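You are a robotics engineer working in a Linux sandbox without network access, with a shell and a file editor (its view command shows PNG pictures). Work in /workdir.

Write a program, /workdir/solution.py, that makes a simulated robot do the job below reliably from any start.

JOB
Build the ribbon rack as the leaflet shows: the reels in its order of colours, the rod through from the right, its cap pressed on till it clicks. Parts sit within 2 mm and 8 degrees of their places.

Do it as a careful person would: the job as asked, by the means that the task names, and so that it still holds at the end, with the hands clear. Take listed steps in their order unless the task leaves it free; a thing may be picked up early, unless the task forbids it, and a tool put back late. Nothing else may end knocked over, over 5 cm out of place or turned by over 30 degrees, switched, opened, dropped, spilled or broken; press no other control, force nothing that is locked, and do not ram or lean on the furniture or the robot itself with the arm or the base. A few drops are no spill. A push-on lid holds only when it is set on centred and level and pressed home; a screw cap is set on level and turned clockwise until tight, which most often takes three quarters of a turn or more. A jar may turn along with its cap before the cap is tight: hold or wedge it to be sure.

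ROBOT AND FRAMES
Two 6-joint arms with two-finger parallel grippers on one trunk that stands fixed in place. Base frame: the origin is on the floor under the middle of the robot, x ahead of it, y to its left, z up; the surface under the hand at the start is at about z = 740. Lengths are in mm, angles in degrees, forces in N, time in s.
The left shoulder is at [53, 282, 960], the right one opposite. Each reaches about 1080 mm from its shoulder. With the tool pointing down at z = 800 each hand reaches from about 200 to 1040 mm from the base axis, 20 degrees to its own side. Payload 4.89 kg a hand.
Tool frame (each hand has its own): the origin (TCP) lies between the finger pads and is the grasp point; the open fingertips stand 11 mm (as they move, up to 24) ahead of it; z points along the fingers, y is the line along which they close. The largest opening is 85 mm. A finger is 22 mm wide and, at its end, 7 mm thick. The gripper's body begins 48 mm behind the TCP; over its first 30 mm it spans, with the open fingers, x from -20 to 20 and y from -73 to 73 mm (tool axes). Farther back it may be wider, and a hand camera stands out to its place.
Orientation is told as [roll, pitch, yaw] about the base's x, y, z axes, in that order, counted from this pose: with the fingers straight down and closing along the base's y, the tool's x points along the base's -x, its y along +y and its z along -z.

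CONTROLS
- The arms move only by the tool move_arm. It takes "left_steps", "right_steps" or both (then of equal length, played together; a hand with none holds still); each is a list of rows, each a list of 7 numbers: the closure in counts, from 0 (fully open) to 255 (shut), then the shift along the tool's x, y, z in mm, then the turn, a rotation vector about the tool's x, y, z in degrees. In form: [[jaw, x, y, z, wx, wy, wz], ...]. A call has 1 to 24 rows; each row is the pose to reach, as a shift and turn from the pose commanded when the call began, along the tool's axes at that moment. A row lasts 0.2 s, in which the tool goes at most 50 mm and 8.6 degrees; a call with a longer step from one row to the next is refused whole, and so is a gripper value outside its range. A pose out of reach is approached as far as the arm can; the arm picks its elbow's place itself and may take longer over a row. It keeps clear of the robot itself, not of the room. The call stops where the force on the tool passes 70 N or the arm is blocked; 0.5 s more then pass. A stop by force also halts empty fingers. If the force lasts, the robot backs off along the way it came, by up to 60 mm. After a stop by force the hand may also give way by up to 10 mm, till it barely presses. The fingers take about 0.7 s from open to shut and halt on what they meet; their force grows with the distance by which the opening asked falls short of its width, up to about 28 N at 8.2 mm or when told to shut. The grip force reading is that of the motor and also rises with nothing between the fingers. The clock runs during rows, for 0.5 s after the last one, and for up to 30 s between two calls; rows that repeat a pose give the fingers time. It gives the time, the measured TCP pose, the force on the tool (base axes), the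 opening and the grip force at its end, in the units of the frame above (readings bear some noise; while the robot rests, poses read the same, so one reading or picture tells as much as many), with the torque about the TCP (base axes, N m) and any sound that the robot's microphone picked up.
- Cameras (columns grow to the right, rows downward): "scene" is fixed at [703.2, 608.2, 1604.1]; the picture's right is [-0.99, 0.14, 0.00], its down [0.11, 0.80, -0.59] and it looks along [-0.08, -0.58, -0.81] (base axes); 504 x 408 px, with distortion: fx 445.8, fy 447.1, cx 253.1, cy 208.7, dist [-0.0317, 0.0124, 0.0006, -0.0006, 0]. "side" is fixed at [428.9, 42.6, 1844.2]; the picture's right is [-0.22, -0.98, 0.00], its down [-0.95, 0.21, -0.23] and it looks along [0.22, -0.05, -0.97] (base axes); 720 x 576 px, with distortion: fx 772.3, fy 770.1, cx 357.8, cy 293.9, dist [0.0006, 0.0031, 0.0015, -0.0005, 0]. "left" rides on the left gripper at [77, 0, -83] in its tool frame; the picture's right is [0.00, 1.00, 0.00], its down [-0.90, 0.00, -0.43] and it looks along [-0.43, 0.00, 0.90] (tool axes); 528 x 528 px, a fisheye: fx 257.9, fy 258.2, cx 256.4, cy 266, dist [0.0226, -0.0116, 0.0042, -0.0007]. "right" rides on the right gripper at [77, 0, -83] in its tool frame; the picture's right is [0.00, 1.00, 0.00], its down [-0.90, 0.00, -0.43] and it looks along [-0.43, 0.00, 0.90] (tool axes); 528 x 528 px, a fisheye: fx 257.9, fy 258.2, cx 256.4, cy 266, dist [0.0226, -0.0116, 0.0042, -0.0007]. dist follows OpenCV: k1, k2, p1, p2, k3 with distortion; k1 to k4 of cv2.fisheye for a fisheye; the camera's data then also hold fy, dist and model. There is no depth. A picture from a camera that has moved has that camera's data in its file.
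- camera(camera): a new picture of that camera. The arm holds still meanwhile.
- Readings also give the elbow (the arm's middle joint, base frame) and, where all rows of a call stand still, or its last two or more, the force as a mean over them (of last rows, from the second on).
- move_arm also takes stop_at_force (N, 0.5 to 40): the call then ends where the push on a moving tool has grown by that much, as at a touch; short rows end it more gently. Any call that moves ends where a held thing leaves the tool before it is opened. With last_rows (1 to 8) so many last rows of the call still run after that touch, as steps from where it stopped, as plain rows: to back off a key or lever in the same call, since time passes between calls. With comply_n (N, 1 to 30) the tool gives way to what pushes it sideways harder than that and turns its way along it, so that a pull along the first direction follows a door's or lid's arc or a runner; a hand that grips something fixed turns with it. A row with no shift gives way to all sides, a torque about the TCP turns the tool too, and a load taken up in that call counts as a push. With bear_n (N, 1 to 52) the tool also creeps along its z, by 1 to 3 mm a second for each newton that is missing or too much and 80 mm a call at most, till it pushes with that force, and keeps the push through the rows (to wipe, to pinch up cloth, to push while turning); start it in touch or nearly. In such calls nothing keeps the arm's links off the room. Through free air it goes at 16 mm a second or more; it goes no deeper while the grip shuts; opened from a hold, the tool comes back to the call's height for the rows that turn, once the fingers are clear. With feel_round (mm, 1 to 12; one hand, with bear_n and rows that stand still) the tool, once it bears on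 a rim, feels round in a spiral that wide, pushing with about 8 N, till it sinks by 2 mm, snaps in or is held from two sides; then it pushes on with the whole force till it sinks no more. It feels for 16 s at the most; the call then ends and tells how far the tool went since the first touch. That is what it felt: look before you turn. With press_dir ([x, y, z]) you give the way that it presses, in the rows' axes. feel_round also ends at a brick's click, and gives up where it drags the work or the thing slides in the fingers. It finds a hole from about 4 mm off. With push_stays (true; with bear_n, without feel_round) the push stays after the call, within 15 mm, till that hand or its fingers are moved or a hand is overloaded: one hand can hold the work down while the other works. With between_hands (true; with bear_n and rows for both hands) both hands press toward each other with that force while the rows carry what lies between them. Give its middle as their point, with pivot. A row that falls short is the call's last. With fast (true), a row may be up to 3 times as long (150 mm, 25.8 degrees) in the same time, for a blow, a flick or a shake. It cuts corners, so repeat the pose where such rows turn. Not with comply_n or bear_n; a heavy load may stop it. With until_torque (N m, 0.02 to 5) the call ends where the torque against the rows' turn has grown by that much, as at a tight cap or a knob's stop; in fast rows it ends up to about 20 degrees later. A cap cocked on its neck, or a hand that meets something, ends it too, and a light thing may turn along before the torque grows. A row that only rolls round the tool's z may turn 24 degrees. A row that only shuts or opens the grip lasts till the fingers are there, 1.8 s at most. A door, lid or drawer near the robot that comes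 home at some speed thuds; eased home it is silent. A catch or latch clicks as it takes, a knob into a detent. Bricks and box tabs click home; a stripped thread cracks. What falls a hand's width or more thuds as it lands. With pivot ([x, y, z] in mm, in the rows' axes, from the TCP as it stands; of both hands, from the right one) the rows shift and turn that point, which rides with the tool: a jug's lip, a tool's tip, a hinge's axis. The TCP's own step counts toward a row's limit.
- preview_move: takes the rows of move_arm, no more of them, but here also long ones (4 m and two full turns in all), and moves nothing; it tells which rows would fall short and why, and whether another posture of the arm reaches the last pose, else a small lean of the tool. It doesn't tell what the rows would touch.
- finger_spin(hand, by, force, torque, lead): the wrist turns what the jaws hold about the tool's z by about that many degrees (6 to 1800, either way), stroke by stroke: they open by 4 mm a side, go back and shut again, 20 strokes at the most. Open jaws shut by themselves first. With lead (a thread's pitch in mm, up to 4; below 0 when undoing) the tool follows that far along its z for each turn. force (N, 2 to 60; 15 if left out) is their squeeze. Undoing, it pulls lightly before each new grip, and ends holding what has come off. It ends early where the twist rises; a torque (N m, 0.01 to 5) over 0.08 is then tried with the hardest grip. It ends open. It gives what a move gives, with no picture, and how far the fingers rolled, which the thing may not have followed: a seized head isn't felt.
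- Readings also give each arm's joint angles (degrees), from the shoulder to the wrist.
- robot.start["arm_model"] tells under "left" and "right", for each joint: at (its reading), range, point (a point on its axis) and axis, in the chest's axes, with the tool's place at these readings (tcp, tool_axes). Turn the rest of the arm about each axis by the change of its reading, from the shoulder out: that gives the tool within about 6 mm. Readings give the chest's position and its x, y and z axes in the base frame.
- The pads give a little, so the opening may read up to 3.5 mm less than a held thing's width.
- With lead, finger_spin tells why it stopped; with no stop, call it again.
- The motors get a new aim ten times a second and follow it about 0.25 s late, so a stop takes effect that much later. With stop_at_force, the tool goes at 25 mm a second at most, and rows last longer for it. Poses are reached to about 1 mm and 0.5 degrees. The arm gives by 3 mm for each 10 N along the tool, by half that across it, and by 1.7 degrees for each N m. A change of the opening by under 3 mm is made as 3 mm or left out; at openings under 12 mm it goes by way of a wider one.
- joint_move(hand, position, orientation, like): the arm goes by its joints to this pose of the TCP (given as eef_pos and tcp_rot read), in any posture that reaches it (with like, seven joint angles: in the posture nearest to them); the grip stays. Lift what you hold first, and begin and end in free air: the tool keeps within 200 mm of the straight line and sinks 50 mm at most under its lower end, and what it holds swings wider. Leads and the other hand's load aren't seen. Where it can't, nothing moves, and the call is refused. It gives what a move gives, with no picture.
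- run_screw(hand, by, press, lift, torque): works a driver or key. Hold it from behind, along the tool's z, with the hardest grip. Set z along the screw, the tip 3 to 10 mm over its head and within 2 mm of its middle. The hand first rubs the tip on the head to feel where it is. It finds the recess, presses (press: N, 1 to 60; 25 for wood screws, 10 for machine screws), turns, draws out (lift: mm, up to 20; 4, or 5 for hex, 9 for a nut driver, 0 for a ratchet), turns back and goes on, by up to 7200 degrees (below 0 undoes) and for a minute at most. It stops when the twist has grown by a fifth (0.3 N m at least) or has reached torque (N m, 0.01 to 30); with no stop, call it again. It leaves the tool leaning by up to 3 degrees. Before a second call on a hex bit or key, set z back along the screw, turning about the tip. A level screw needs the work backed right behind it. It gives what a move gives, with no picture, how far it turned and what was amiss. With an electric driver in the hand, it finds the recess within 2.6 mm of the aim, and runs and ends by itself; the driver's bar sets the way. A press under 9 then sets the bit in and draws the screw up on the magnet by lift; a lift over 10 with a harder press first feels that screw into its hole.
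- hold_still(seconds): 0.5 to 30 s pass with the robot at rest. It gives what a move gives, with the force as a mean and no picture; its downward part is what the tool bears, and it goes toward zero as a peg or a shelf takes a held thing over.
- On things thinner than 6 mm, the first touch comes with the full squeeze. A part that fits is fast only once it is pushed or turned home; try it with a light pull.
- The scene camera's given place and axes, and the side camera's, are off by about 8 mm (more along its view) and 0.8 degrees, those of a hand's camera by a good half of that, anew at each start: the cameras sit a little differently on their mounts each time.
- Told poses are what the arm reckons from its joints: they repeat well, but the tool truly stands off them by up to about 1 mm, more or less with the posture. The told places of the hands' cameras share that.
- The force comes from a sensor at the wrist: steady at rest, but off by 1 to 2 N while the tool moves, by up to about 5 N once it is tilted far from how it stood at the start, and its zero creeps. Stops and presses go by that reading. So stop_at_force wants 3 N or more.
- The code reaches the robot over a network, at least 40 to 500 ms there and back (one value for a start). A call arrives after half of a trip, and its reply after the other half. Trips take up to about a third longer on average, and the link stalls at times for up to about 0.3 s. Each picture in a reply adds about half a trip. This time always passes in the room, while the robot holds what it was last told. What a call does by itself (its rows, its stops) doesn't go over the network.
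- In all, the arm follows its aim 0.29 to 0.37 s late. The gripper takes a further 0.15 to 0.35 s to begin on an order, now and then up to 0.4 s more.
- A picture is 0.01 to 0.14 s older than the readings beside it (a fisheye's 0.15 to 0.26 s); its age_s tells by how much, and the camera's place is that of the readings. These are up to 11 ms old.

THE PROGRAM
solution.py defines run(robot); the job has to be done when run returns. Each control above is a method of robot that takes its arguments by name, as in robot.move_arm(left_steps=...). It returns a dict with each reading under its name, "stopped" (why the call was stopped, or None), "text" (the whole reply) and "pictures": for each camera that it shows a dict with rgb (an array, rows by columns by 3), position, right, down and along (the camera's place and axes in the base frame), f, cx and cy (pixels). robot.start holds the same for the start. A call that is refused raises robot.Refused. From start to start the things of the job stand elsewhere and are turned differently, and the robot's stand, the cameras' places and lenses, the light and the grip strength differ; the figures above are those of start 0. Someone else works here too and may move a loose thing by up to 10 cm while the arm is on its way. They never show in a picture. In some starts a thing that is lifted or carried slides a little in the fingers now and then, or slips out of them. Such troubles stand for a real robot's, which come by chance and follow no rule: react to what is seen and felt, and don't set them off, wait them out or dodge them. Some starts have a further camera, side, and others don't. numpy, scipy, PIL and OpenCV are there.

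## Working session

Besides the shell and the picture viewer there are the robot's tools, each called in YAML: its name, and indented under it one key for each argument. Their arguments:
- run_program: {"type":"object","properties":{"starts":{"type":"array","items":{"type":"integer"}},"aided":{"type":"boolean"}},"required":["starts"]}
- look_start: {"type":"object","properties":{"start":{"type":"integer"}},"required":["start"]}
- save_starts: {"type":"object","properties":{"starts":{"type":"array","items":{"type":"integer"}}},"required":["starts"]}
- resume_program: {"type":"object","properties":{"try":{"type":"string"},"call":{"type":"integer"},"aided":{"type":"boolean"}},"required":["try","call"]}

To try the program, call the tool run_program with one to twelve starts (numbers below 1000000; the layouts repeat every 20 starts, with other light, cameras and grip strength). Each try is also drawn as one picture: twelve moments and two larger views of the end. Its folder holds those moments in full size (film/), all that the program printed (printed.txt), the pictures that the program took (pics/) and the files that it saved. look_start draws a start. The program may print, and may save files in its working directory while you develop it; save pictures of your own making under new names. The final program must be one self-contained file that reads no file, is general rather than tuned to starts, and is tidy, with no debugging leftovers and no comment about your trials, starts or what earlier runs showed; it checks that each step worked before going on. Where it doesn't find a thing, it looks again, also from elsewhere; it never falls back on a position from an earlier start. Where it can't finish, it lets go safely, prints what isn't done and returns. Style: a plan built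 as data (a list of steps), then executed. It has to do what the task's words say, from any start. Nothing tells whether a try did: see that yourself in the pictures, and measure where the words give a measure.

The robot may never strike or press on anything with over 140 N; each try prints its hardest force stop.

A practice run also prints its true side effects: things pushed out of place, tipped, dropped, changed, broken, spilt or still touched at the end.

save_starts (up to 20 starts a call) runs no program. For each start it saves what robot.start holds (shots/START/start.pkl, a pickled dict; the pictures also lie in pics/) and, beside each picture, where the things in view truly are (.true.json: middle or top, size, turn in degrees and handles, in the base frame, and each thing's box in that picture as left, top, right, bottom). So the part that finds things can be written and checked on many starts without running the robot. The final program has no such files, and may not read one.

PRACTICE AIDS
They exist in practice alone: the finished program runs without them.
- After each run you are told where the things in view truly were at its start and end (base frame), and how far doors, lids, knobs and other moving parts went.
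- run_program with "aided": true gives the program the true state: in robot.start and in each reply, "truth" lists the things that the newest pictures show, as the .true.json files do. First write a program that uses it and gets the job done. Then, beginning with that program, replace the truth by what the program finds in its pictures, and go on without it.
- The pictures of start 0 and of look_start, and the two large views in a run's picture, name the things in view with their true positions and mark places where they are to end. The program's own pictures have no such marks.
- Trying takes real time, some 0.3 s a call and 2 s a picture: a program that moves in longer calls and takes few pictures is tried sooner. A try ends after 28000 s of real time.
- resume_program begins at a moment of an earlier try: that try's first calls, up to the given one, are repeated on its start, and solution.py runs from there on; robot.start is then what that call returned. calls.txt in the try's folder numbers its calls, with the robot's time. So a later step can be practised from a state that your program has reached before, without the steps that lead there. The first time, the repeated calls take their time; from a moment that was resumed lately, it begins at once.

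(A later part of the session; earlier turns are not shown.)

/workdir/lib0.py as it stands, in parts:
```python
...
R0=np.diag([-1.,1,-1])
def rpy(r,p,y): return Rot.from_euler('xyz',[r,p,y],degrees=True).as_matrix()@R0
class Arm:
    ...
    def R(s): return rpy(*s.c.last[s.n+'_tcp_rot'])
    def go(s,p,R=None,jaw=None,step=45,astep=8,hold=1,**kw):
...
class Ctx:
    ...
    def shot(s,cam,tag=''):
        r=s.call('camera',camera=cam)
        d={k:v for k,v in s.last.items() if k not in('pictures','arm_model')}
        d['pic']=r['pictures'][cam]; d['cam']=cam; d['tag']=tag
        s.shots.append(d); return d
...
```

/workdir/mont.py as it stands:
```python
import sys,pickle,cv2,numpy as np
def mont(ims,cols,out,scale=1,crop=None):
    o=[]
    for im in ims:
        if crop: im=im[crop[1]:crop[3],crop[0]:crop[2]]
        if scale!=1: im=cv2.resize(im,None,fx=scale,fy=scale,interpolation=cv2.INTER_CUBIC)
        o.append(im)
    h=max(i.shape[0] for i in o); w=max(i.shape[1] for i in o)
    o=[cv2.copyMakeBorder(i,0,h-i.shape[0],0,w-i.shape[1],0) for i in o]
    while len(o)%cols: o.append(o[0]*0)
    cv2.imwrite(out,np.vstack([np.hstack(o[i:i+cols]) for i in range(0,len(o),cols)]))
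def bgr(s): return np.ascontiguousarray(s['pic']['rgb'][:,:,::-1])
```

View /workdir/v/a.png

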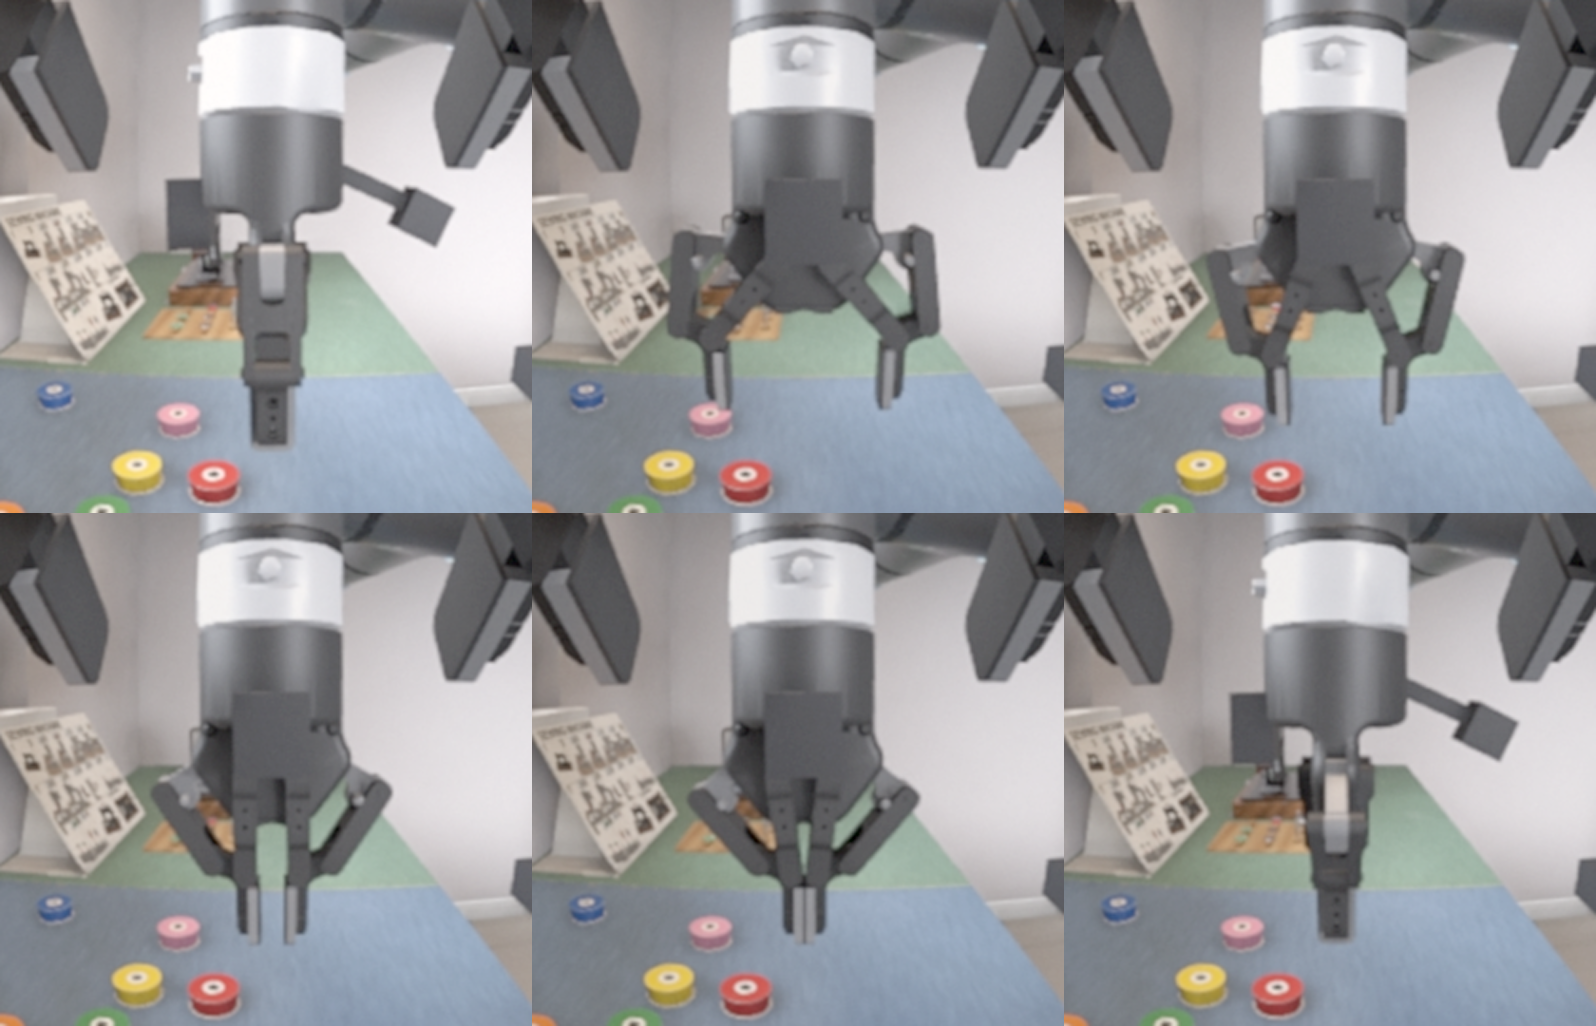

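View /workdir/v/b.png

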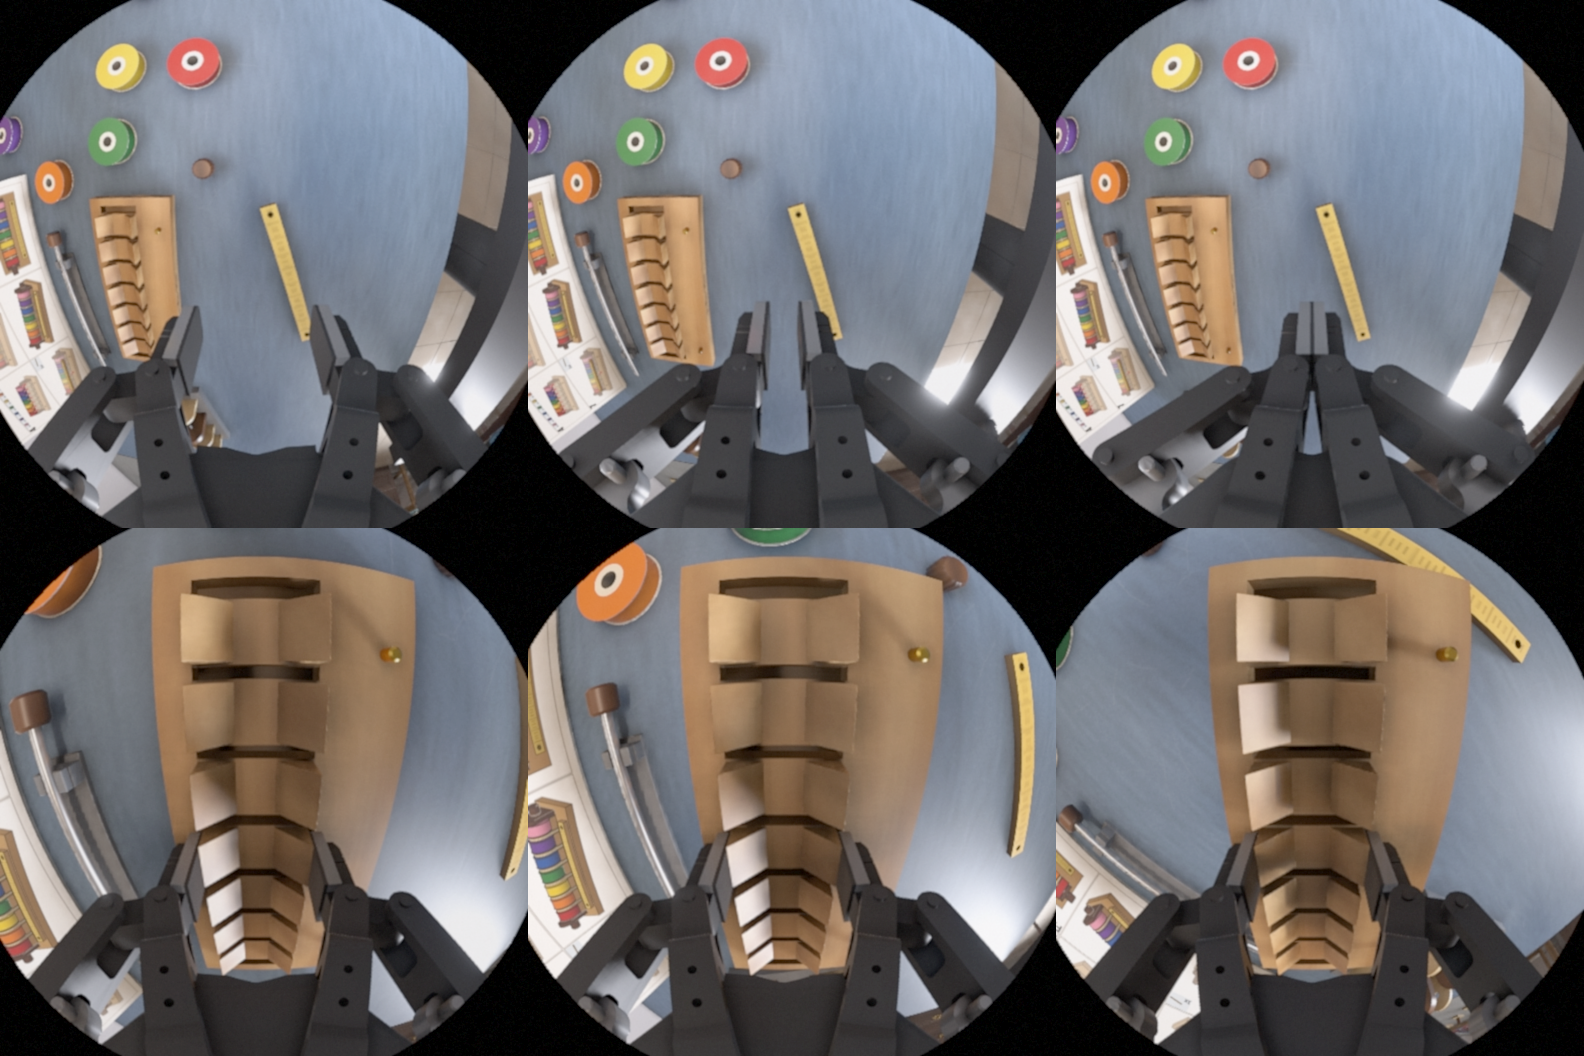

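```bash
cd /workdir
cat > geo.py <<'EOF'
import numpy as np, cv2, pickle
from scipy.spatial.transform import Rotation as Rot
from scipy.ndimage import map_coordinates
from lib0 import rpy
class V:
    def __init__(s,shot):
        p=shot['pic']; s.shot=shot; s.cam=shot['cam']; s.rgb=p['rgb']
        s.R0=np.array([p['right'],p['down'],p['along']],float).T
        u,_,vt=np.linalg.svd(s.R0); s.R0=u@vt
        s.p0=np.array(p['position'],float); s.f=np.array([p['f'],p['fy']]); s.c=np.array([p['cx'],p['cy']]); s.k=np.array(p['dist'])
        s.img=cv2.GaussianBlur(s.rgb.astype(np.float32),(0,0),0.6)
        s.cal(np.zeros(7))
    def cal(s,x):
        s.R=s.R0@Rot.from_rotvec(x[3:6],degrees=True).as_matrix(); s.p=s.p0+s.R0@x[:3]; s.fs=1+x[6]/100
    def proj(s,P):
        X=(P-s.p)@s.R; r=np.hypot(X[...,0],X[...,1])+1e-9; t=np.arctan2(r,X[...,2]); t2=t*t; k=s.k
        td=t*(1+t2*(k[0]+t2*(k[1]+t2*(k[2]+t2*k[3]))))
        return X[...,:2]*(td/r)[...,None]*s.f*s.fs+s.c
def ortho(v,o,a,b,ra,rb,res=4,grid=10,gamma=0.8):
    A=np.arange(ra[0],ra[1],1/res); B=np.arange(rb[1],rb[0],-1/res)
    P=np.array(o,float)+A[None,:,None]*np.array(a)+B[:,None,None]*np.array(b)
    uv=v.proj(P).astype(np.float32)
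    im=cv2.remap(v.rgb[:,:,::-1],uv[...,0],uv[...,1],cv2.INTER_CUBIC)
    im=(255*(im/255.)**gamma).astype(np.uint8); ov=im.copy()
    for x in range(int(np.ceil(ra[0]/grid))*grid,int(ra[1]),grid):
        X=int(round((x-ra[0])*res)); cv2.line(ov,(X,0),(X,im.shape[0]),(0,255,0),1)
        if x%(2*grid)==0: cv2.putText(im,str(x),(X+2,12),0,.4,(0,255,255));cv2.putText(ov,str(x),(X+2,12),0,.4,(0,255,255))
    for y in range(int(np.ceil(rb[0]/grid))*grid,int(rb[1]),grid):
        Y=int(round((rb[1]-y)*res)); cv2.line(ov,(0,Y),(im.shape[1],Y),(0,255,0),1)
        if y%(2*grid)==0: cv2.putText(im,str(y),(2,Y-2),0,.4,(0,255,255));cv2.putText(ov,str(y),(2,Y-2),0,.4,(0,255,255))
    return cv2.addWeighted(im,.75,ov,.25,0)
EOF
python3 -c "
from geo import *; from mont import mont
S=pickle.load(open('runs/004_start0/e.pkl','rb'))
o=[]
for i,ax in ((0,0),(1,1),(2,1),(4,1)):
    s=S[i]; R=rpy(*s['right_tcp_rot'])
    o.append(ortho(V(s),s['right_eef_pos'],R[:,ax],-R[:,2],(-80,110),(-35,150),4,gamma=.6))
mont(o,2,'v/a.png')
"
```

```text
(no output)
```

View /workdir/v/a.png

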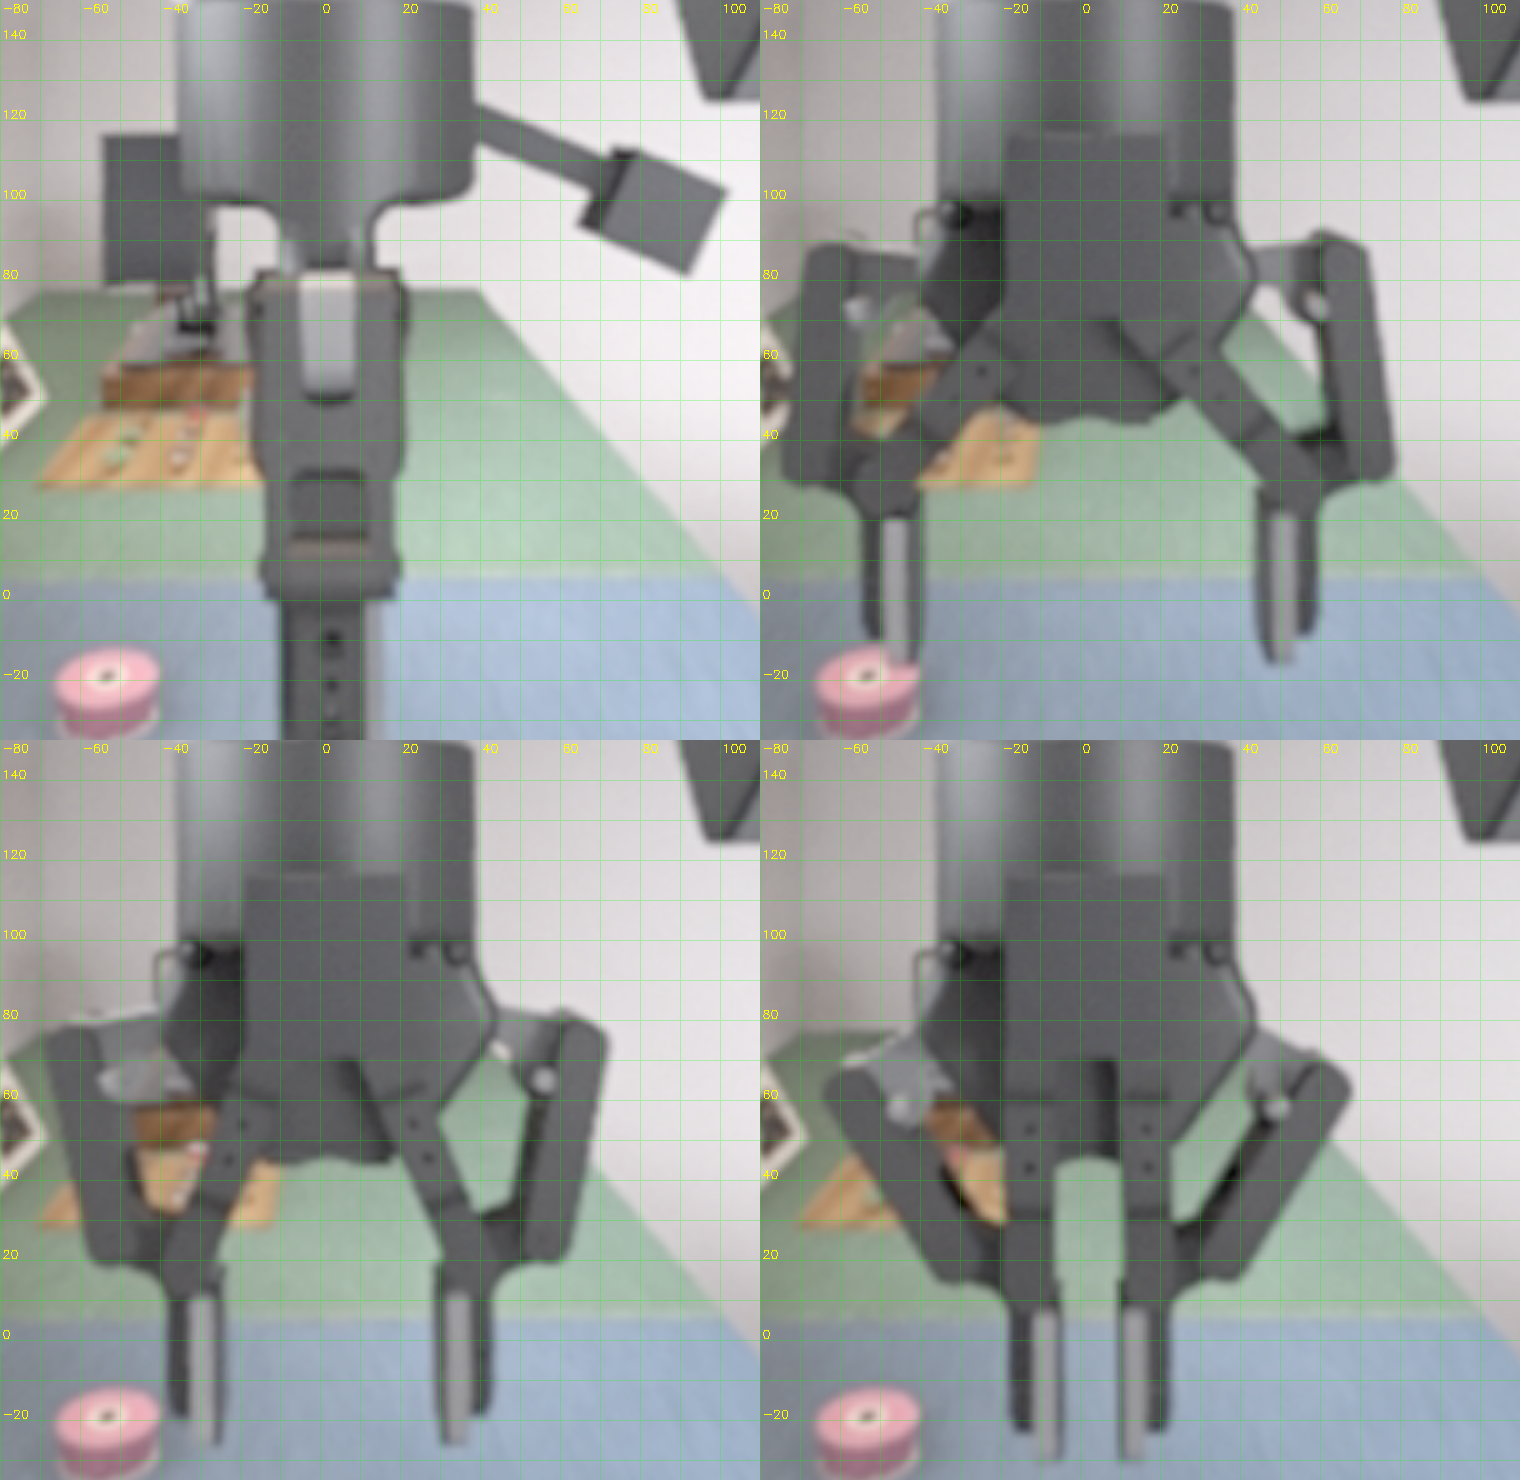

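```bash
cd /workdir
cat > solution.py <<'EOF'
import sys,os
sys.path.insert(0,'/workdir')
from lib0 import *
def run(robot):
    c=Ctx(robot); A=c.Rr; L=c.L
    f=open('log.txt','w')
    def P(*a): print(*a,file=f,flush=True)
    T0=[t for t in robot.start['truth']]
    state={'T':T0}
    def chk(tag,r,held=None,arm=None):
        T=c.last['truth']
        if r['stopped']: P(r['time'],tag,'STOP',r['stopped'])
        if 'sound' in r['text'] or 'thud' in r['text']: P(r['time'],tag,[l for l in r['text'].split('\n') if 'sound' in l or 'thud' in l])
        if len(T)!=len(state['T']): P('len',len(T)); state['T']=T; return
        for i,(a,b) in enumerate(zip(state['T'],T)):
            if i!=held and (np.linalg.norm(np.subtract(a['centre'],b['centre']))>2): P(r['time'],tag,'MOVED',i,a['name'],a['centre'],a['yaw'],b['centre'],b['yaw'],b['tilt'],'hands',L.p,A.p)
        state['T']=T
        if held is not None:
            rel=arm.R.T@(np.array(T[held]['centre'])-arm.p)
            if state.get('rel') is not None and np.linalg.norm(rel-state['rel'])>1.8: P(r['time'],tag,'SLID',held,T[held]['name'],state['rel'].round(1),rel.round(1),T[held]['tilt'],r[arm.n+'_width'],r[arm.n+'_grasp_force'])
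            state['rel']=rel
    t0=time.time(); n=0
    for i,t in enumerate(T0):
        if t['name']=='rack base': continue
        reel=t['name']=='ribbon reel'; arm=A if reel else L
        t=c.last['truth'][i]; p=np.array(t['centre'])
        if np.hypot(p[0]-60,abs(p[1])-420)>870 or p[0]>880: continue
        yaw=0 if reel else t['yaw']+90
        R=rpy(0,0,yaw); state['rel']=None
        chk('above',arm.go([p[0],p[1],900],R,jaw=0 if reel else 205))
        p=np.array(c.last['truth'][i]['centre'])
        if c.last['truth'][i]['tilt']>5: continue
        z=764 if reel else t['foot_top_z'][1]+4
        chk('above2',arm.go([p[0],p[1],850],R))
        chk('down',arm.go([p[0],p[1],z],R,step=20))
        chk('grip',arm.go(arm.p,jaw=255,hold=2),i,arm); q=arm.p; n+=1
        chk('lift',arm.go(q+[0,0,30],R,step=10),i,arm)
        chk('lift2',arm.go(q+[0,0,110],R,step=20),i,arm)
        chk('carry',arm.go([450,-250 if reel else 250,900],R,step=30),i,arm)
        chk('carry2',arm.go([550,-150 if reel else 150,900],rpy(0,20,yaw),step=30),i,arm)
        chk('back',arm.go(q+[0,0,110],R,step=30),i,arm)
        if c.last[arm.n+'_width']>2:
            chk('low',arm.go(q+[0,0,25],R,step=30),i,arm)
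            chk('set',arm.go(q+[0,0,1],R,step=10,stop_at_force=8),i,arm)
        chk('open',arm.go(arm.p,jaw=0 if reel else 205,hold=3),i,None) if False else arm.go(arm.p,jaw=0 if reel else 205,hold=3)
        state['T']=c.last['truth']
        chk('up',arm.go([q[0],q[1],900],R))
        if not reel and i==8: arm.go([500,400,1000])
    P('lifts',n,'real',time.time()-t0,'sim',c.last['time'])
EOF
```

```text
(no output)
```

run_program:
  starts: [20,21,22,23,24,25]
  aided: true

```text
start 20: the program ran to its end; ended at 374 s after 168 calls; force stops 0; side effects: none; picture: runs/005_start20/film.png
truly, at the start (base frame, mm): rack base middle [714.0, -28.0, 758.0], turned -94.0 degrees; end cheek middle [757.0, 316.0, 784.0], turned -77.0 degrees; divider middle [658.0, 340.0, 778.0], turned -77.0 degrees; divider middle [669.0, 295.0, 778.0], turned -77.0 degrees; divider middle [690.0, 206.0, 778.0], turned -77.0 degrees; divider middle [746.0, 361.0, 778.0], turned -77.0 degrees; divider middle [767.0, 271.0, 778.0], turned -77.0 degrees; divider middle [778.0, 226.0, 778.0], turned -77.0 degrees; end cheek middle [680.0, 250.0, 784.0], turned -77.0 degrees; ribbon reel middle [622.0, -296.0, 751.0], turned 94.0 degrees; ribbon reel middle [822.0, -187.0, 751.0], turned 90.0 degrees; ribbon reel middle [708.0, -308.0, 751.0], turned 156.0 degrees; ribbon reel middle [722.0, -221.0, 751.0], turned -170.0 degrees; ribbon reel middle [883.0, -482.0, 751.0], turned -123.0 degrees; ribbon reel middle [916.0, -274.0, 751.0], turned 147.0 degrees; ribbon reel middle [683.0, -431.0, 751.0], turned 67.0 degrees
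truly, at the end (base frame, mm): rack base middle [714.0, -28.0, 758.0], turned -94.0 degrees; end cheek middle [757.0, 315.0, 784.0], turned -77.0 degrees; divider middle [658.0, 340.0, 778.0], turned -77.0 degrees; divider middle [670.0, 295.0, 778.0], turned -77.0 degrees; divider middle [690.0, 206.0, 778.0], turned -77.0 degrees; divider middle [746.0, 360.0, 778.0], turned -77.0 degrees; divider middle [768.0, 271.0, 778.0], turned -77.0 degrees; divider middle [779.0, 226.0, 778.0], turned -77.0 degrees; end cheek middle [680.0, 250.0, 784.0], turned -77.0 degrees; ribbon reel middle [622.0, -297.0, 751.0], turned 94.0 degrees; ribbon reel middle [821.0, -187.0, 751.0], turned 90.0 degrees; ribbon reel middle [709.0, -327.0, 751.0], turned 167.0 degrees; ribbon reel middle [723.0, -221.0, 751.0], turned -169.0 degrees; ribbon reel middle [883.0, -482.0, 751.0], turned -123.0 degrees; ribbon reel middle [916.0, -274.0, 751.0], turned 147.0 degrees; ribbon reel middle [683.0, -433.0, 751.0], turned 68.0 degrees

start 21: the program ran to its end; ended at 350 s after 192 calls; force stops 0; side effects: none; picture: runs/005_start21/film.png
truly, at the start (base frame, mm): rack base middle [676.0, -6.0, 758.0], turned -99.0 degrees; end cheek middle [647.0, 350.0, 784.0], turned -92.0 degrees; divider middle [558.0, 398.0, 778.0], turned -92.0 degrees; divider middle [557.0, 352.0, 778.0], turned -92.0 degrees; divider middle [554.0, 260.0, 778.0], turned -92.0 degrees; divider middle [648.0, 396.0, 778.0], turned -92.0 degrees; divider middle [646.0, 304.0, 778.0], turned -92.0 degrees; divider middle [644.0, 258.0, 778.0], turned -92.0 degrees; end cheek middle [556.0, 306.0, 784.0], turned -92.0 degrees; ribbon reel middle [664.0, -303.0, 751.0],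 turned -134.0 degrees; ribbon reel middle [781.0, -223.0, 751.0], turned -122.0 degrees; ribbon reel middle [499.0, -470.0, 751.0], turned 59.0 degrees; ribbon reel middle [644.0, -216.0, 751.0], turned 76.0 degrees; ribbon reel middle [629.0, -400.0, 751.0], turned 97.0 degrees; ribbon reel middle [851.0, -358.0, 751.0], turned 46.0 degrees; ribbon reel middle [442.0, -148.0, 751.0], turned 107.0 degrees
truly, at the end (base frame, mm): rack base middle [676.0, -6.0, 758.0], turned -99.0 degrees; end cheek middle [646.0, 349.0, 784.0], turned -92.0 degrees; divider middle [558.0, 399.0, 778.0], turned -92.0 degrees; divider middle [556.0, 351.0, 778.0], turned -92.0 degrees; divider middle [554.0, 260.0, 778.0], turned -91.0 degrees; divider middle [649.0, 399.0, 778.0], turned -92.0 degrees; divider middle [462.0, 325.0, 742.0], turned 157.0 degrees; divider middle [644.0, 257.0, 778.0], turned -92.0 degrees; end cheek middle [449.0, 420.0, 744.0], turned 151.0 degrees; ribbon reel middle [664.0, -303.0, 751.0], turned -134.0 degrees; ribbon reel middle [781.0, -223.0, 751.0], turned -123.0 degrees; ribbon reel middle [500.0, -471.0, 751.0], turned 59.0 degrees; ribbon reel middle [644.0, -217.0, 751.0], turned 77.0 degrees; ribbon reel middle [629.0, -401.0, 751.0], turned 98.0 degrees; ribbon reel middle [851.0, -358.0, 751.0], turned 46.0 degrees; ribbon reel middle [442.0, -148.0, 751.0], turned 107.0 degrees

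start 22: the program ran to its end; ended at 381 s after 190 calls; force stops 0; side effects: none; picture: runs/005_start22/film.png
truly, at the start (base frame, mm): rack base middle [662.0, 3.0, 758.0], turned -90.0 degrees; end cheek middle [739.0, 291.0, 784.0], turned -82.0 degrees; divider middle [644.0, 324.0, 778.0], turned -82.0 degrees; divider middle [650.0, 279.0, 778.0], turned -82.0 degrees; divider middle [663.0, 188.0, 778.0], turned -82.0 degrees; divider middle [733.0, 337.0, 778.0], turned -82.0 degrees; divider middle [746.0, 246.0, 778.0], turned -82.0 degrees; divider middle [752.0, 200.0, 778.0], turned -82.0 degrees; end cheek middle [656.0, 233.0, 784.0], turned -82.0 degrees; ribbon reel middle [546.0, -250.0, 751.0], turned 83.0 degrees; ribbon reel middle [729.0, -199.0, 751.0], turned 136.0 degrees; ribbon reel middle [672.0, -322.0, 751.0], turned -163.0 degrees; ribbon reel middle [503.0, -71.0, 751.0], turned -63.0 degrees; ribbon reel middle [709.0, -459.0, 751.0], turned -12.0 degrees; ribbon reel middle [848.0, -269.0, 751.0], turned -36.0 degrees; ribbon reel middle [510.0, -348.0, 751.0], turned 171.0 degrees
truly, at the end (base frame, mm): rack base middle [662.0, 3.0, 758.0], turned -90.0 degrees; end cheek middle [482.0, 255.0, 779.0], turned -82.0 degrees; divider middle [644.0, 325.0, 778.0], turned -82.0 degrees; divider middle [650.0, 275.0, 778.0], turned -82.0 degrees; divider middle [663.0, 189.0, 778.0], turned -82.0 degrees; divider middle [734.0, 337.0, 778.0], turned -82.0 degrees; divider middle [745.0, 250.0, 778.0], turned -82.0 degrees; divider middle [751.0, 201.0, 778.0], turned -82.0 degrees; end cheek middle [656.0, 233.0, 784.0], turned -82.0 degrees; ribbon reel middle [545.0, -250.0, 751.0], turned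 82.0 degrees; ribbon reel middle [650.0, -215.0, 751.0], turned 134.0 degrees; ribbon reel middle [672.0, -322.0, 751.0], turned -163.0 degrees; ribbon reel middle [504.0, -71.0, 751.0], turned -63.0 degrees; ribbon reel middle [709.0, -459.0, 751.0], turned -12.0 degrees; ribbon reel middle [848.0, -269.0, 751.0], turned -35.0 degrees; ribbon reel middle [510.0, -348.0, 751.0], turned 170.0 degrees

start 23: the program ran to its end; ended at 383 s after 194 calls; force stops 0; side effects: none; picture: runs/005_start23/film.png
truly, at the start (base frame, mm): rack base middle [603.0, -2.0, 758.0], turned 171.0 degrees; end cheek middle [737.0, 374.0, 784.0], turned -67.0 degrees; divider middle [636.0, 381.0, 778.0], turned -67.0 degrees; divider middle [654.0, 339.0, 778.0], turned -67.0 degrees; divider middle [690.0, 254.0, 778.0], turned -67.0 degrees; divider middle [719.0, 417.0, 778.0], turned -67.0 degrees; divider middle [755.0, 332.0, 778.0], turned -67.0 degrees; divider middle [773.0, 290.0, 778.0], turned -67.0 degrees; end cheek middle [672.0, 297.0, 784.0], turned -67.0 degrees; ribbon reel middle [651.0, -305.0, 751.0], turned 172.0 degrees; ribbon reel middle [707.0, -148.0, 751.0], turned -35.0 degrees; ribbon reel middle [587.0, -394.0, 751.0], turned 107.0 degrees; ribbon reel middle [540.0, -192.0, 751.0], turned 31.0 degrees; ribbon reel middle [740.0, -453.0, 751.0], turned -114.0 degrees; ribbon reel middle [780.0, -310.0, 751.0], turned -139.0 degrees; ribbon reel middle [410.0, -352.0, 751.0], turned 78.0 degrees
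truly, at the end (base frame, mm): rack base middle [603.0, -2.0, 758.0], turned 171.0 degrees; end cheek middle [737.0, 374.0, 784.0], turned -67.0 degrees; divider middle [636.0, 381.0, 778.0], turned -67.0 degrees; divider middle [654.0, 339.0, 778.0], turned -67.0 degrees; divider middle [690.0, 254.0, 778.0], turned -67.0 degrees; divider middle [719.0, 417.0, 778.0], turned -67.0 degrees; divider middle [755.0, 332.0, 778.0], turned -67.0 degrees; divider middle [773.0, 290.0, 778.0], turned -67.0 degrees; end cheek middle [672.0, 297.0, 784.0], turned -67.0 degrees; ribbon reel middle [651.0, -304.0, 751.0], turned 171.0 degrees; ribbon reel middle [707.0, -147.0, 751.0], turned -34.0 degrees; ribbon reel middle [587.0, -395.0, 751.0], turned 106.0 degrees; ribbon reel middle [539.0, -193.0, 751.0], turned 32.0 degrees; ribbon reel middle [740.0, -453.0, 751.0], turned -115.0 degrees; ribbon reel middle [780.0, -310.0, 751.0], turned -139.0 degrees; ribbon reel middle [410.0, -352.0, 751.0], turned 78.0 degrees

start 24: the program ran to its end; ended at 365 s after 196 calls; force stops 0; side effects: none; picture: runs/005_start24/film.png
truly, at the start (base frame, mm): rack base middle [718.0, -89.0, 758.0], turned -86.0 degrees; end cheek middle [775.0, 187.0, 784.0], turned -85.0 degrees; divider middle [682.0, 225.0, 778.0], turned -85.0 degrees; divider middle [686.0, 180.0, 778.0], turned -85.0 degrees; divider middle [693.0, 88.0, 778.0], turned -85.0 degrees; divider middle [772.0, 233.0, 778.0], turned -85.0 degrees; divider middle [779.0, 141.0, 778.0], turned -85.0 degrees; divider middle [783.0, 95.0, 778.0], turned -85.0 degrees; end cheek middle [690.0, 134.0, 784.0], turned -85.0 degrees; ribbon reel middle [697.0, -414.0, 751.0],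 turned -122.0 degrees; ribbon reel middle [790.0, -292.0, 751.0], turned -176.0 degrees; ribbon reel middle [548.0, -501.0, 751.0], turned 49.0 degrees; ribbon reel middle [602.0, -161.0, 751.0], turned 84.0 degrees; ribbon reel middle [742.0, -539.0, 751.0], turned -16.0 degrees; ribbon reel middle [880.0, -397.0, 751.0], turned 35.0 degrees; ribbon reel middle [600.0, -358.0, 751.0], turned 142.0 degrees
truly, at the end (base frame, mm): rack base middle [718.0, -89.0, 758.0], turned -86.0 degrees; end cheek middle [776.0, 186.0, 784.0], turned -85.0 degrees; divider middle [681.0, 224.0, 778.0], turned -85.0 degrees; divider middle [685.0, 179.0, 778.0], turned -85.0 degrees; divider middle [694.0, 88.0, 778.0], turned -85.0 degrees; divider middle [772.0, 233.0, 778.0], turned -85.0 degrees; divider middle [780.0, 141.0, 778.0], turned -85.0 degrees; divider middle [783.0, 95.0, 778.0], turned -85.0 degrees; end cheek middle [690.0, 133.0, 784.0], turned -85.0 degrees; ribbon reel middle [696.0, -414.0, 751.0], turned -122.0 degrees; ribbon reel middle [791.0, -292.0, 751.0], turned -176.0 degrees; ribbon reel middle [548.0, -500.0, 751.0], turned 49.0 degrees; ribbon reel middle [601.0, -161.0, 751.0], turned 84.0 degrees; ribbon reel middle [743.0, -539.0, 751.0], turned -15.0 degrees; ribbon reel middle [880.0, -397.0, 751.0], turned 35.0 degrees; ribbon reel middle [600.0, -358.0, 751.0], turned 143.0 degrees

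start 25: the program ran to its end; ended at 372 s after 190 calls; force stops 0; side effects: none; picture: runs/005_start25/film.png
truly, at the start (base frame, mm): rack base middle [729.0, 66.0, 758.0], turned -92.0 degrees; end cheek middle [864.0, 396.0, 784.0], turned -102.0 degrees; divider middle [785.0, 459.0, 778.0], turned -102.0 degrees; divider middle [776.0, 414.0, 778.0], turned -102.0 degrees; divider middle [757.0, 324.0, 778.0], turned -102.0 degrees; divider middle [873.0, 441.0, 778.0], turned -102.0 degrees; divider middle [854.0, 351.0, 778.0], turned -102.0 degrees; divider middle [845.0, 306.0, 778.0], turned -102.0 degrees; end cheek middle [766.0, 369.0, 784.0], turned -102.0 degrees; ribbon reel middle [743.0, -249.0, 751.0], turned -160.0 degrees; ribbon reel middle [848.0, -104.0, 751.0], turned 87.0 degrees; ribbon reel middle [469.0, -272.0, 751.0], turned -63.0 degrees; ribbon reel middle [730.0, -126.0, 751.0], turned 89.0 degrees; ribbon reel middle [755.0, -374.0, 751.0], turned -116.0 degrees; ribbon reel middle [847.0, -239.0, 751.0], turned 17.0 degrees; ribbon reel middle [515.0, -185.0, 751.0], turned -9.0 degrees
truly, at the end (base frame, mm): rack base middle [729.0, 66.0, 758.0], turned -92.0 degrees; end cheek middle [863.0, 395.0, 784.0], turned -102.0 degrees; divider middle [785.0, 459.0, 778.0], turned -102.0 degrees; divider middle [775.0, 414.0, 778.0], turned -102.0 degrees; divider middle [757.0, 324.0, 778.0], turned -102.0 degrees; divider middle [630.0, 294.0, 742.0], turned -16.0 degrees; divider middle [422.0, 285.0, 742.0], turned -144.0 degrees; divider middle [845.0, 305.0, 778.0], turned -102.0 degrees; end cheek middle [767.0, 368.0, 784.0], turned -102.0 degrees; ribbon reel middle [743.0, -249.0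, 751.0], turned -160.0 degrees; ribbon reel middle [847.0, -104.0, 751.0], turned 82.0 degrees; ribbon reel middle [468.0, -272.0, 751.0], turned -63.0 degrees; ribbon reel middle [730.0, -127.0, 751.0], turned 88.0 degrees; ribbon reel middle [755.0, -373.0, 751.0], turned -116.0 degrees; ribbon reel middle [847.0, -239.0, 751.0], turned 16.0 degrees; ribbon reel middle [514.0, -185.0, 751.0], turned -10.0 degrees
```

```bash
cd /workdir; for s in 20 21 22 23 24 25; do echo == $s; cut -c1-210 runs/005_start$s/log.txt | sed 's/the force on the tool changed.*//; s/\.0\b//g' | grep -v "set STOP"; done
```

```text
== 20
291.7 down MOVED 11 ribbon reel [708, -308, 751] 156 [708, -373, 751] 163 0 hands [499.4 399.5 998.9] [ 708.5 -310.1  770.3]
300 lift SLID 11 ribbon reel [ -2.2 -18.7  15.7] [ -0.7 -18.9  42.6] 0 28.8 13.4
302.3 lift2 SLID 11 ribbon reel [ -0.7 -18.9  42.6] [ -0.9 -19.6 126.5] 0 0 21.4
305.4 carry SLID 11 ribbon reel [ -0.9 -19.6 126.5] [-259.9  -76.8  148. ] 0 0 21.7
307.6 carry2 SLID 11 ribbon reel [-259.9  -76.8  148. ] [-201.5 -176.8   85.4] 0 0 21.3
310.6 back SLID 11 ribbon reel [-201.5 -176.8   85.4] [ 1.000e-01 -2.000e+01  1.266e+02] 0 0 21.6
lifts 13 real 290.8976089954376 sim 373.8
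== 21
118.8 grip MOVED 5 divider [649, 394, 778] -92 [649, 399, 778] -92 9 hands [645.7 303.5 815.3] [ 520.  -209.6 1075.6]
128.4 back STOP stopped in row 7 (left hand): the held thing left the tool; the commanded pose is now the measured one
128.4 back ['heard: thud']
128.4 back SLID 6 divider [ 0.6 -0.  37.8] [164.4  37.5 185. ] 88 0 18.1
162.3 lift2 STOP stopped in row 6 (left hand): the held thing left the tool; the commanded pose is now the measured one
162.3 lift2 SLID 8 end cheek [ 0.4 -0.3 42.7] [110.7 108.4 186.3] 93 0 17.8
164.3 carry SLID 8 end cheek [110.7 108.4 186.3] [  7.3 169.1 156.2] 90 0 18.2
166.2 carry2 SLID 8 end cheek [  7.3 169.1 156.2] [ 51.5 266.6 183.6] 90 0 18
168.3 back SLID 8 end cheek [ 51.5 266.6 183.6] [109.7 111.  193.8] 90 0 18.1
lifts 15 real 261.55956649780273 sim 350.4
== 22
13.2 carry STOP stopped in row 11 (left hand): the held thing left the tool; the commanded pose is now the measured one
13.2 carry SLID 1 end cheek [-0.  -0.3 43. ] [-32.2  -0.2 120.4] 0 0 17.2
15.3 carry2 SLID 1 end cheek [-32.2  -0.2 120.4] [  7.7 112.7 132. ] 0 0 17.5
18 back SLID 1 end cheek [  7.7 112.7 132. ] [259.9   0.8 156.4] 0 0 17.7
63.7 back SLID 3 divider [-0.7 -0.2 37.3] [-0.8 -0.  44.4] 0 4.8 20.1
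139.3 back SLID 6 divider [ 0.4  0.4 37.8] [-0.4 -0.2 40.6] 1 4.8 19.9
141.2 low STOP stopped in row 4 (left hand): the held thing left the tool; the commanded pose is now the measured one
141.2 low SLID 6 divider [-0.4 -0.2 40.6] [ 1.3  1.4 62.5] 0 0 17.9
142.7 set SLID 6 divider [ 1.3  1.4 62.5] [ 0.6  1.3 56.4] 0 0 17.9
154.5 lift STOP stopped in row 4 (left hand): the held thing left the tool; the commanded pose is now the measured one
154.5 lift SLID 7 divider [ 0.2  0.5 37. ] [ 1.1 -0.2 67.2] 1 0 17.7
156.4 lift2 SLID 7 divider [ 1.1 -0.2 67.2] [  0.8   1.2 146.8] 1 0 17.2
159.7 carry SLID 7 divider [  0.8   1.2 146.8] [-290.3  -91.9  123.6] 1 0 17.8
161.8 carry2 SLID 7 divider [-290.3  -91.9  123.6] [-235.5   23.7   42.2] 1 0 17.5
164.4 back SLID 7 divider [-235.5   23.7   42.2] [  1.1   1.  147.5] 1 0 18.3
224.3 down MOVED 10 ribbon reel [729, -199, 751] 136 [650, -215, 751] 134 0 hands [500.7 400.  999.2] [ 729.4 -199.7  764.4]
228.6 lift SLID 10 ribbon reel [ 79.3 -16.1  13.5] [ 78.5 -15.9  43.4] 0 0 17.9
230.7 lift2 SLID 10 ribbon reel [ 78.5 -15.9  43.4] [ 79.4 -15.6 123.9] 0 0 17.8
233.9 carry SLID 10 ribbon reel [ 79.4 -15.6 123.9] [-199.7   34.8  148.6] 0 0 17.6
235.9 carry2 SLID 10 ribbon reel [-199.7   34.8  148.6] [-145.2  -64.1  106.2] 0 0 17.6
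238.4 back SLID 10 ribbon reel [-145.2  -64.1  106.2] [ 79.2 -15.8 123. ] 0 0 17.7
lifts 15 real 285.8283967971802 sim 381
== 23
8.1 lift SLID 1 end cheek [ 0.3  0.  43.1] [ 0.2 -0.2 48. ] 0 8.8 30.3
111.8 carry SLID 5 divider [ 0.1  0.1 37. ] [ 1.1  0.2 41.4] 0 4.8 29.3
157.5 lift STOP stopped in row 4 (left hand): the held thing left the tool; the commanded pose is now the measured one
157.5 lift SLID 7 divider [ 0.2  0.3 37.2] [ 0.1 -0.7 67.1] 1 0 24.8
159.7 lift2 SLID 7 divider [ 0.1 -0.7 67.1] [  1.2  -1.1 147.7] 1 0 25.2
162.9 carry SLID 7 divider [  1.2  -1.1 147.7] [-313.7  -89.9  121.3] 1 0 24.9
164.9 carry2 SLID 7 divider [-313.7  -89.9  121.3] [-286.5   43.4   26.4] 1 0 24.7
167.8 back SLID 7 divider [-286.5   43.4   26.4] [ 1.000e-01 -7.000e-01  1.468e+02] 1 0 24.9
lifts 15 real 283.6146469116211 sim 382.8
== 24
lifts 15 real 279.52688670158386 sim 364.7
== 25
85.9 lift STOP stopped in row 4 (left hand): the held thing left the tool; the commanded pose is now the measured one
85.9 lift SLID 4 divider [-0.3 -0.1 37.3] [-0.2  0.4 67.5] 0 0 28.9
87.6 lift2 SLID 4 divider [-0.2  0.4 67.5] [ -0.5   0.7 146.8] 1 0 28.1
90.7 carry SLID 4 divider [ -0.5   0.7 146.8] [-284.4  136.1  121.9] 1 0 28.1
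92.7 carry2 SLID 4 divider [-284.4  136.1  121.9] [-198.4  212.8   57.6] 1 0 28.1
95.6 back SLID 4 divider [-198.4  212.8   57.6] [ -0.4   0.4 147.8] 1 0 28
111.2 carry STOP stopped in row 12 (left hand): the held thing left the tool; the commanded pose is now the measured one
111.2 carry ['heard: thud']
111.2 carry SLID 5 divider [-0.3 -0.4 37.3] [-61.9  38.6 134. ] 1 0 28.2
113.3 carry2 SLID 5 divider [-61.9  38.6 134. ] [-99.7 158.3 131.9] 90 0 28.8
117.2 back SLID 5 divider [-99.7 158.3 131.9] [ 207.  -194.5  182.8] 90 0 28.7
137.6 back STOP stopped in row 6 (left hand): the held thing left the tool; the commanded pose is now the measured one
137.6 back ['heard: thud']
137.6 back SLID 6 divider [ 0.5 -0.2 36.8] [228.9 -31.8 197.5] 90 0 28.6
lifts 15 real 270.8967695236206 sim 372.4
```

```bash
cd /workdir
python3 -c "
from geo import *; from mont import mont
S=pickle.load(open('runs/003_start0/e.pkl','rb'))
y=np.radians(-94); u=np.array([np.cos(y),np.sin(y),0]); v=np.cross([0,0,1],u)
o=[]
for i,z in ((1,756),(2,756)):
    o.append(ortho(V(S[i]),[714,-28,z],u,v,(-140,140),(-65,65),5.5))
mont(o,1,'v/a.png')
"
```

```text
(no output)
```

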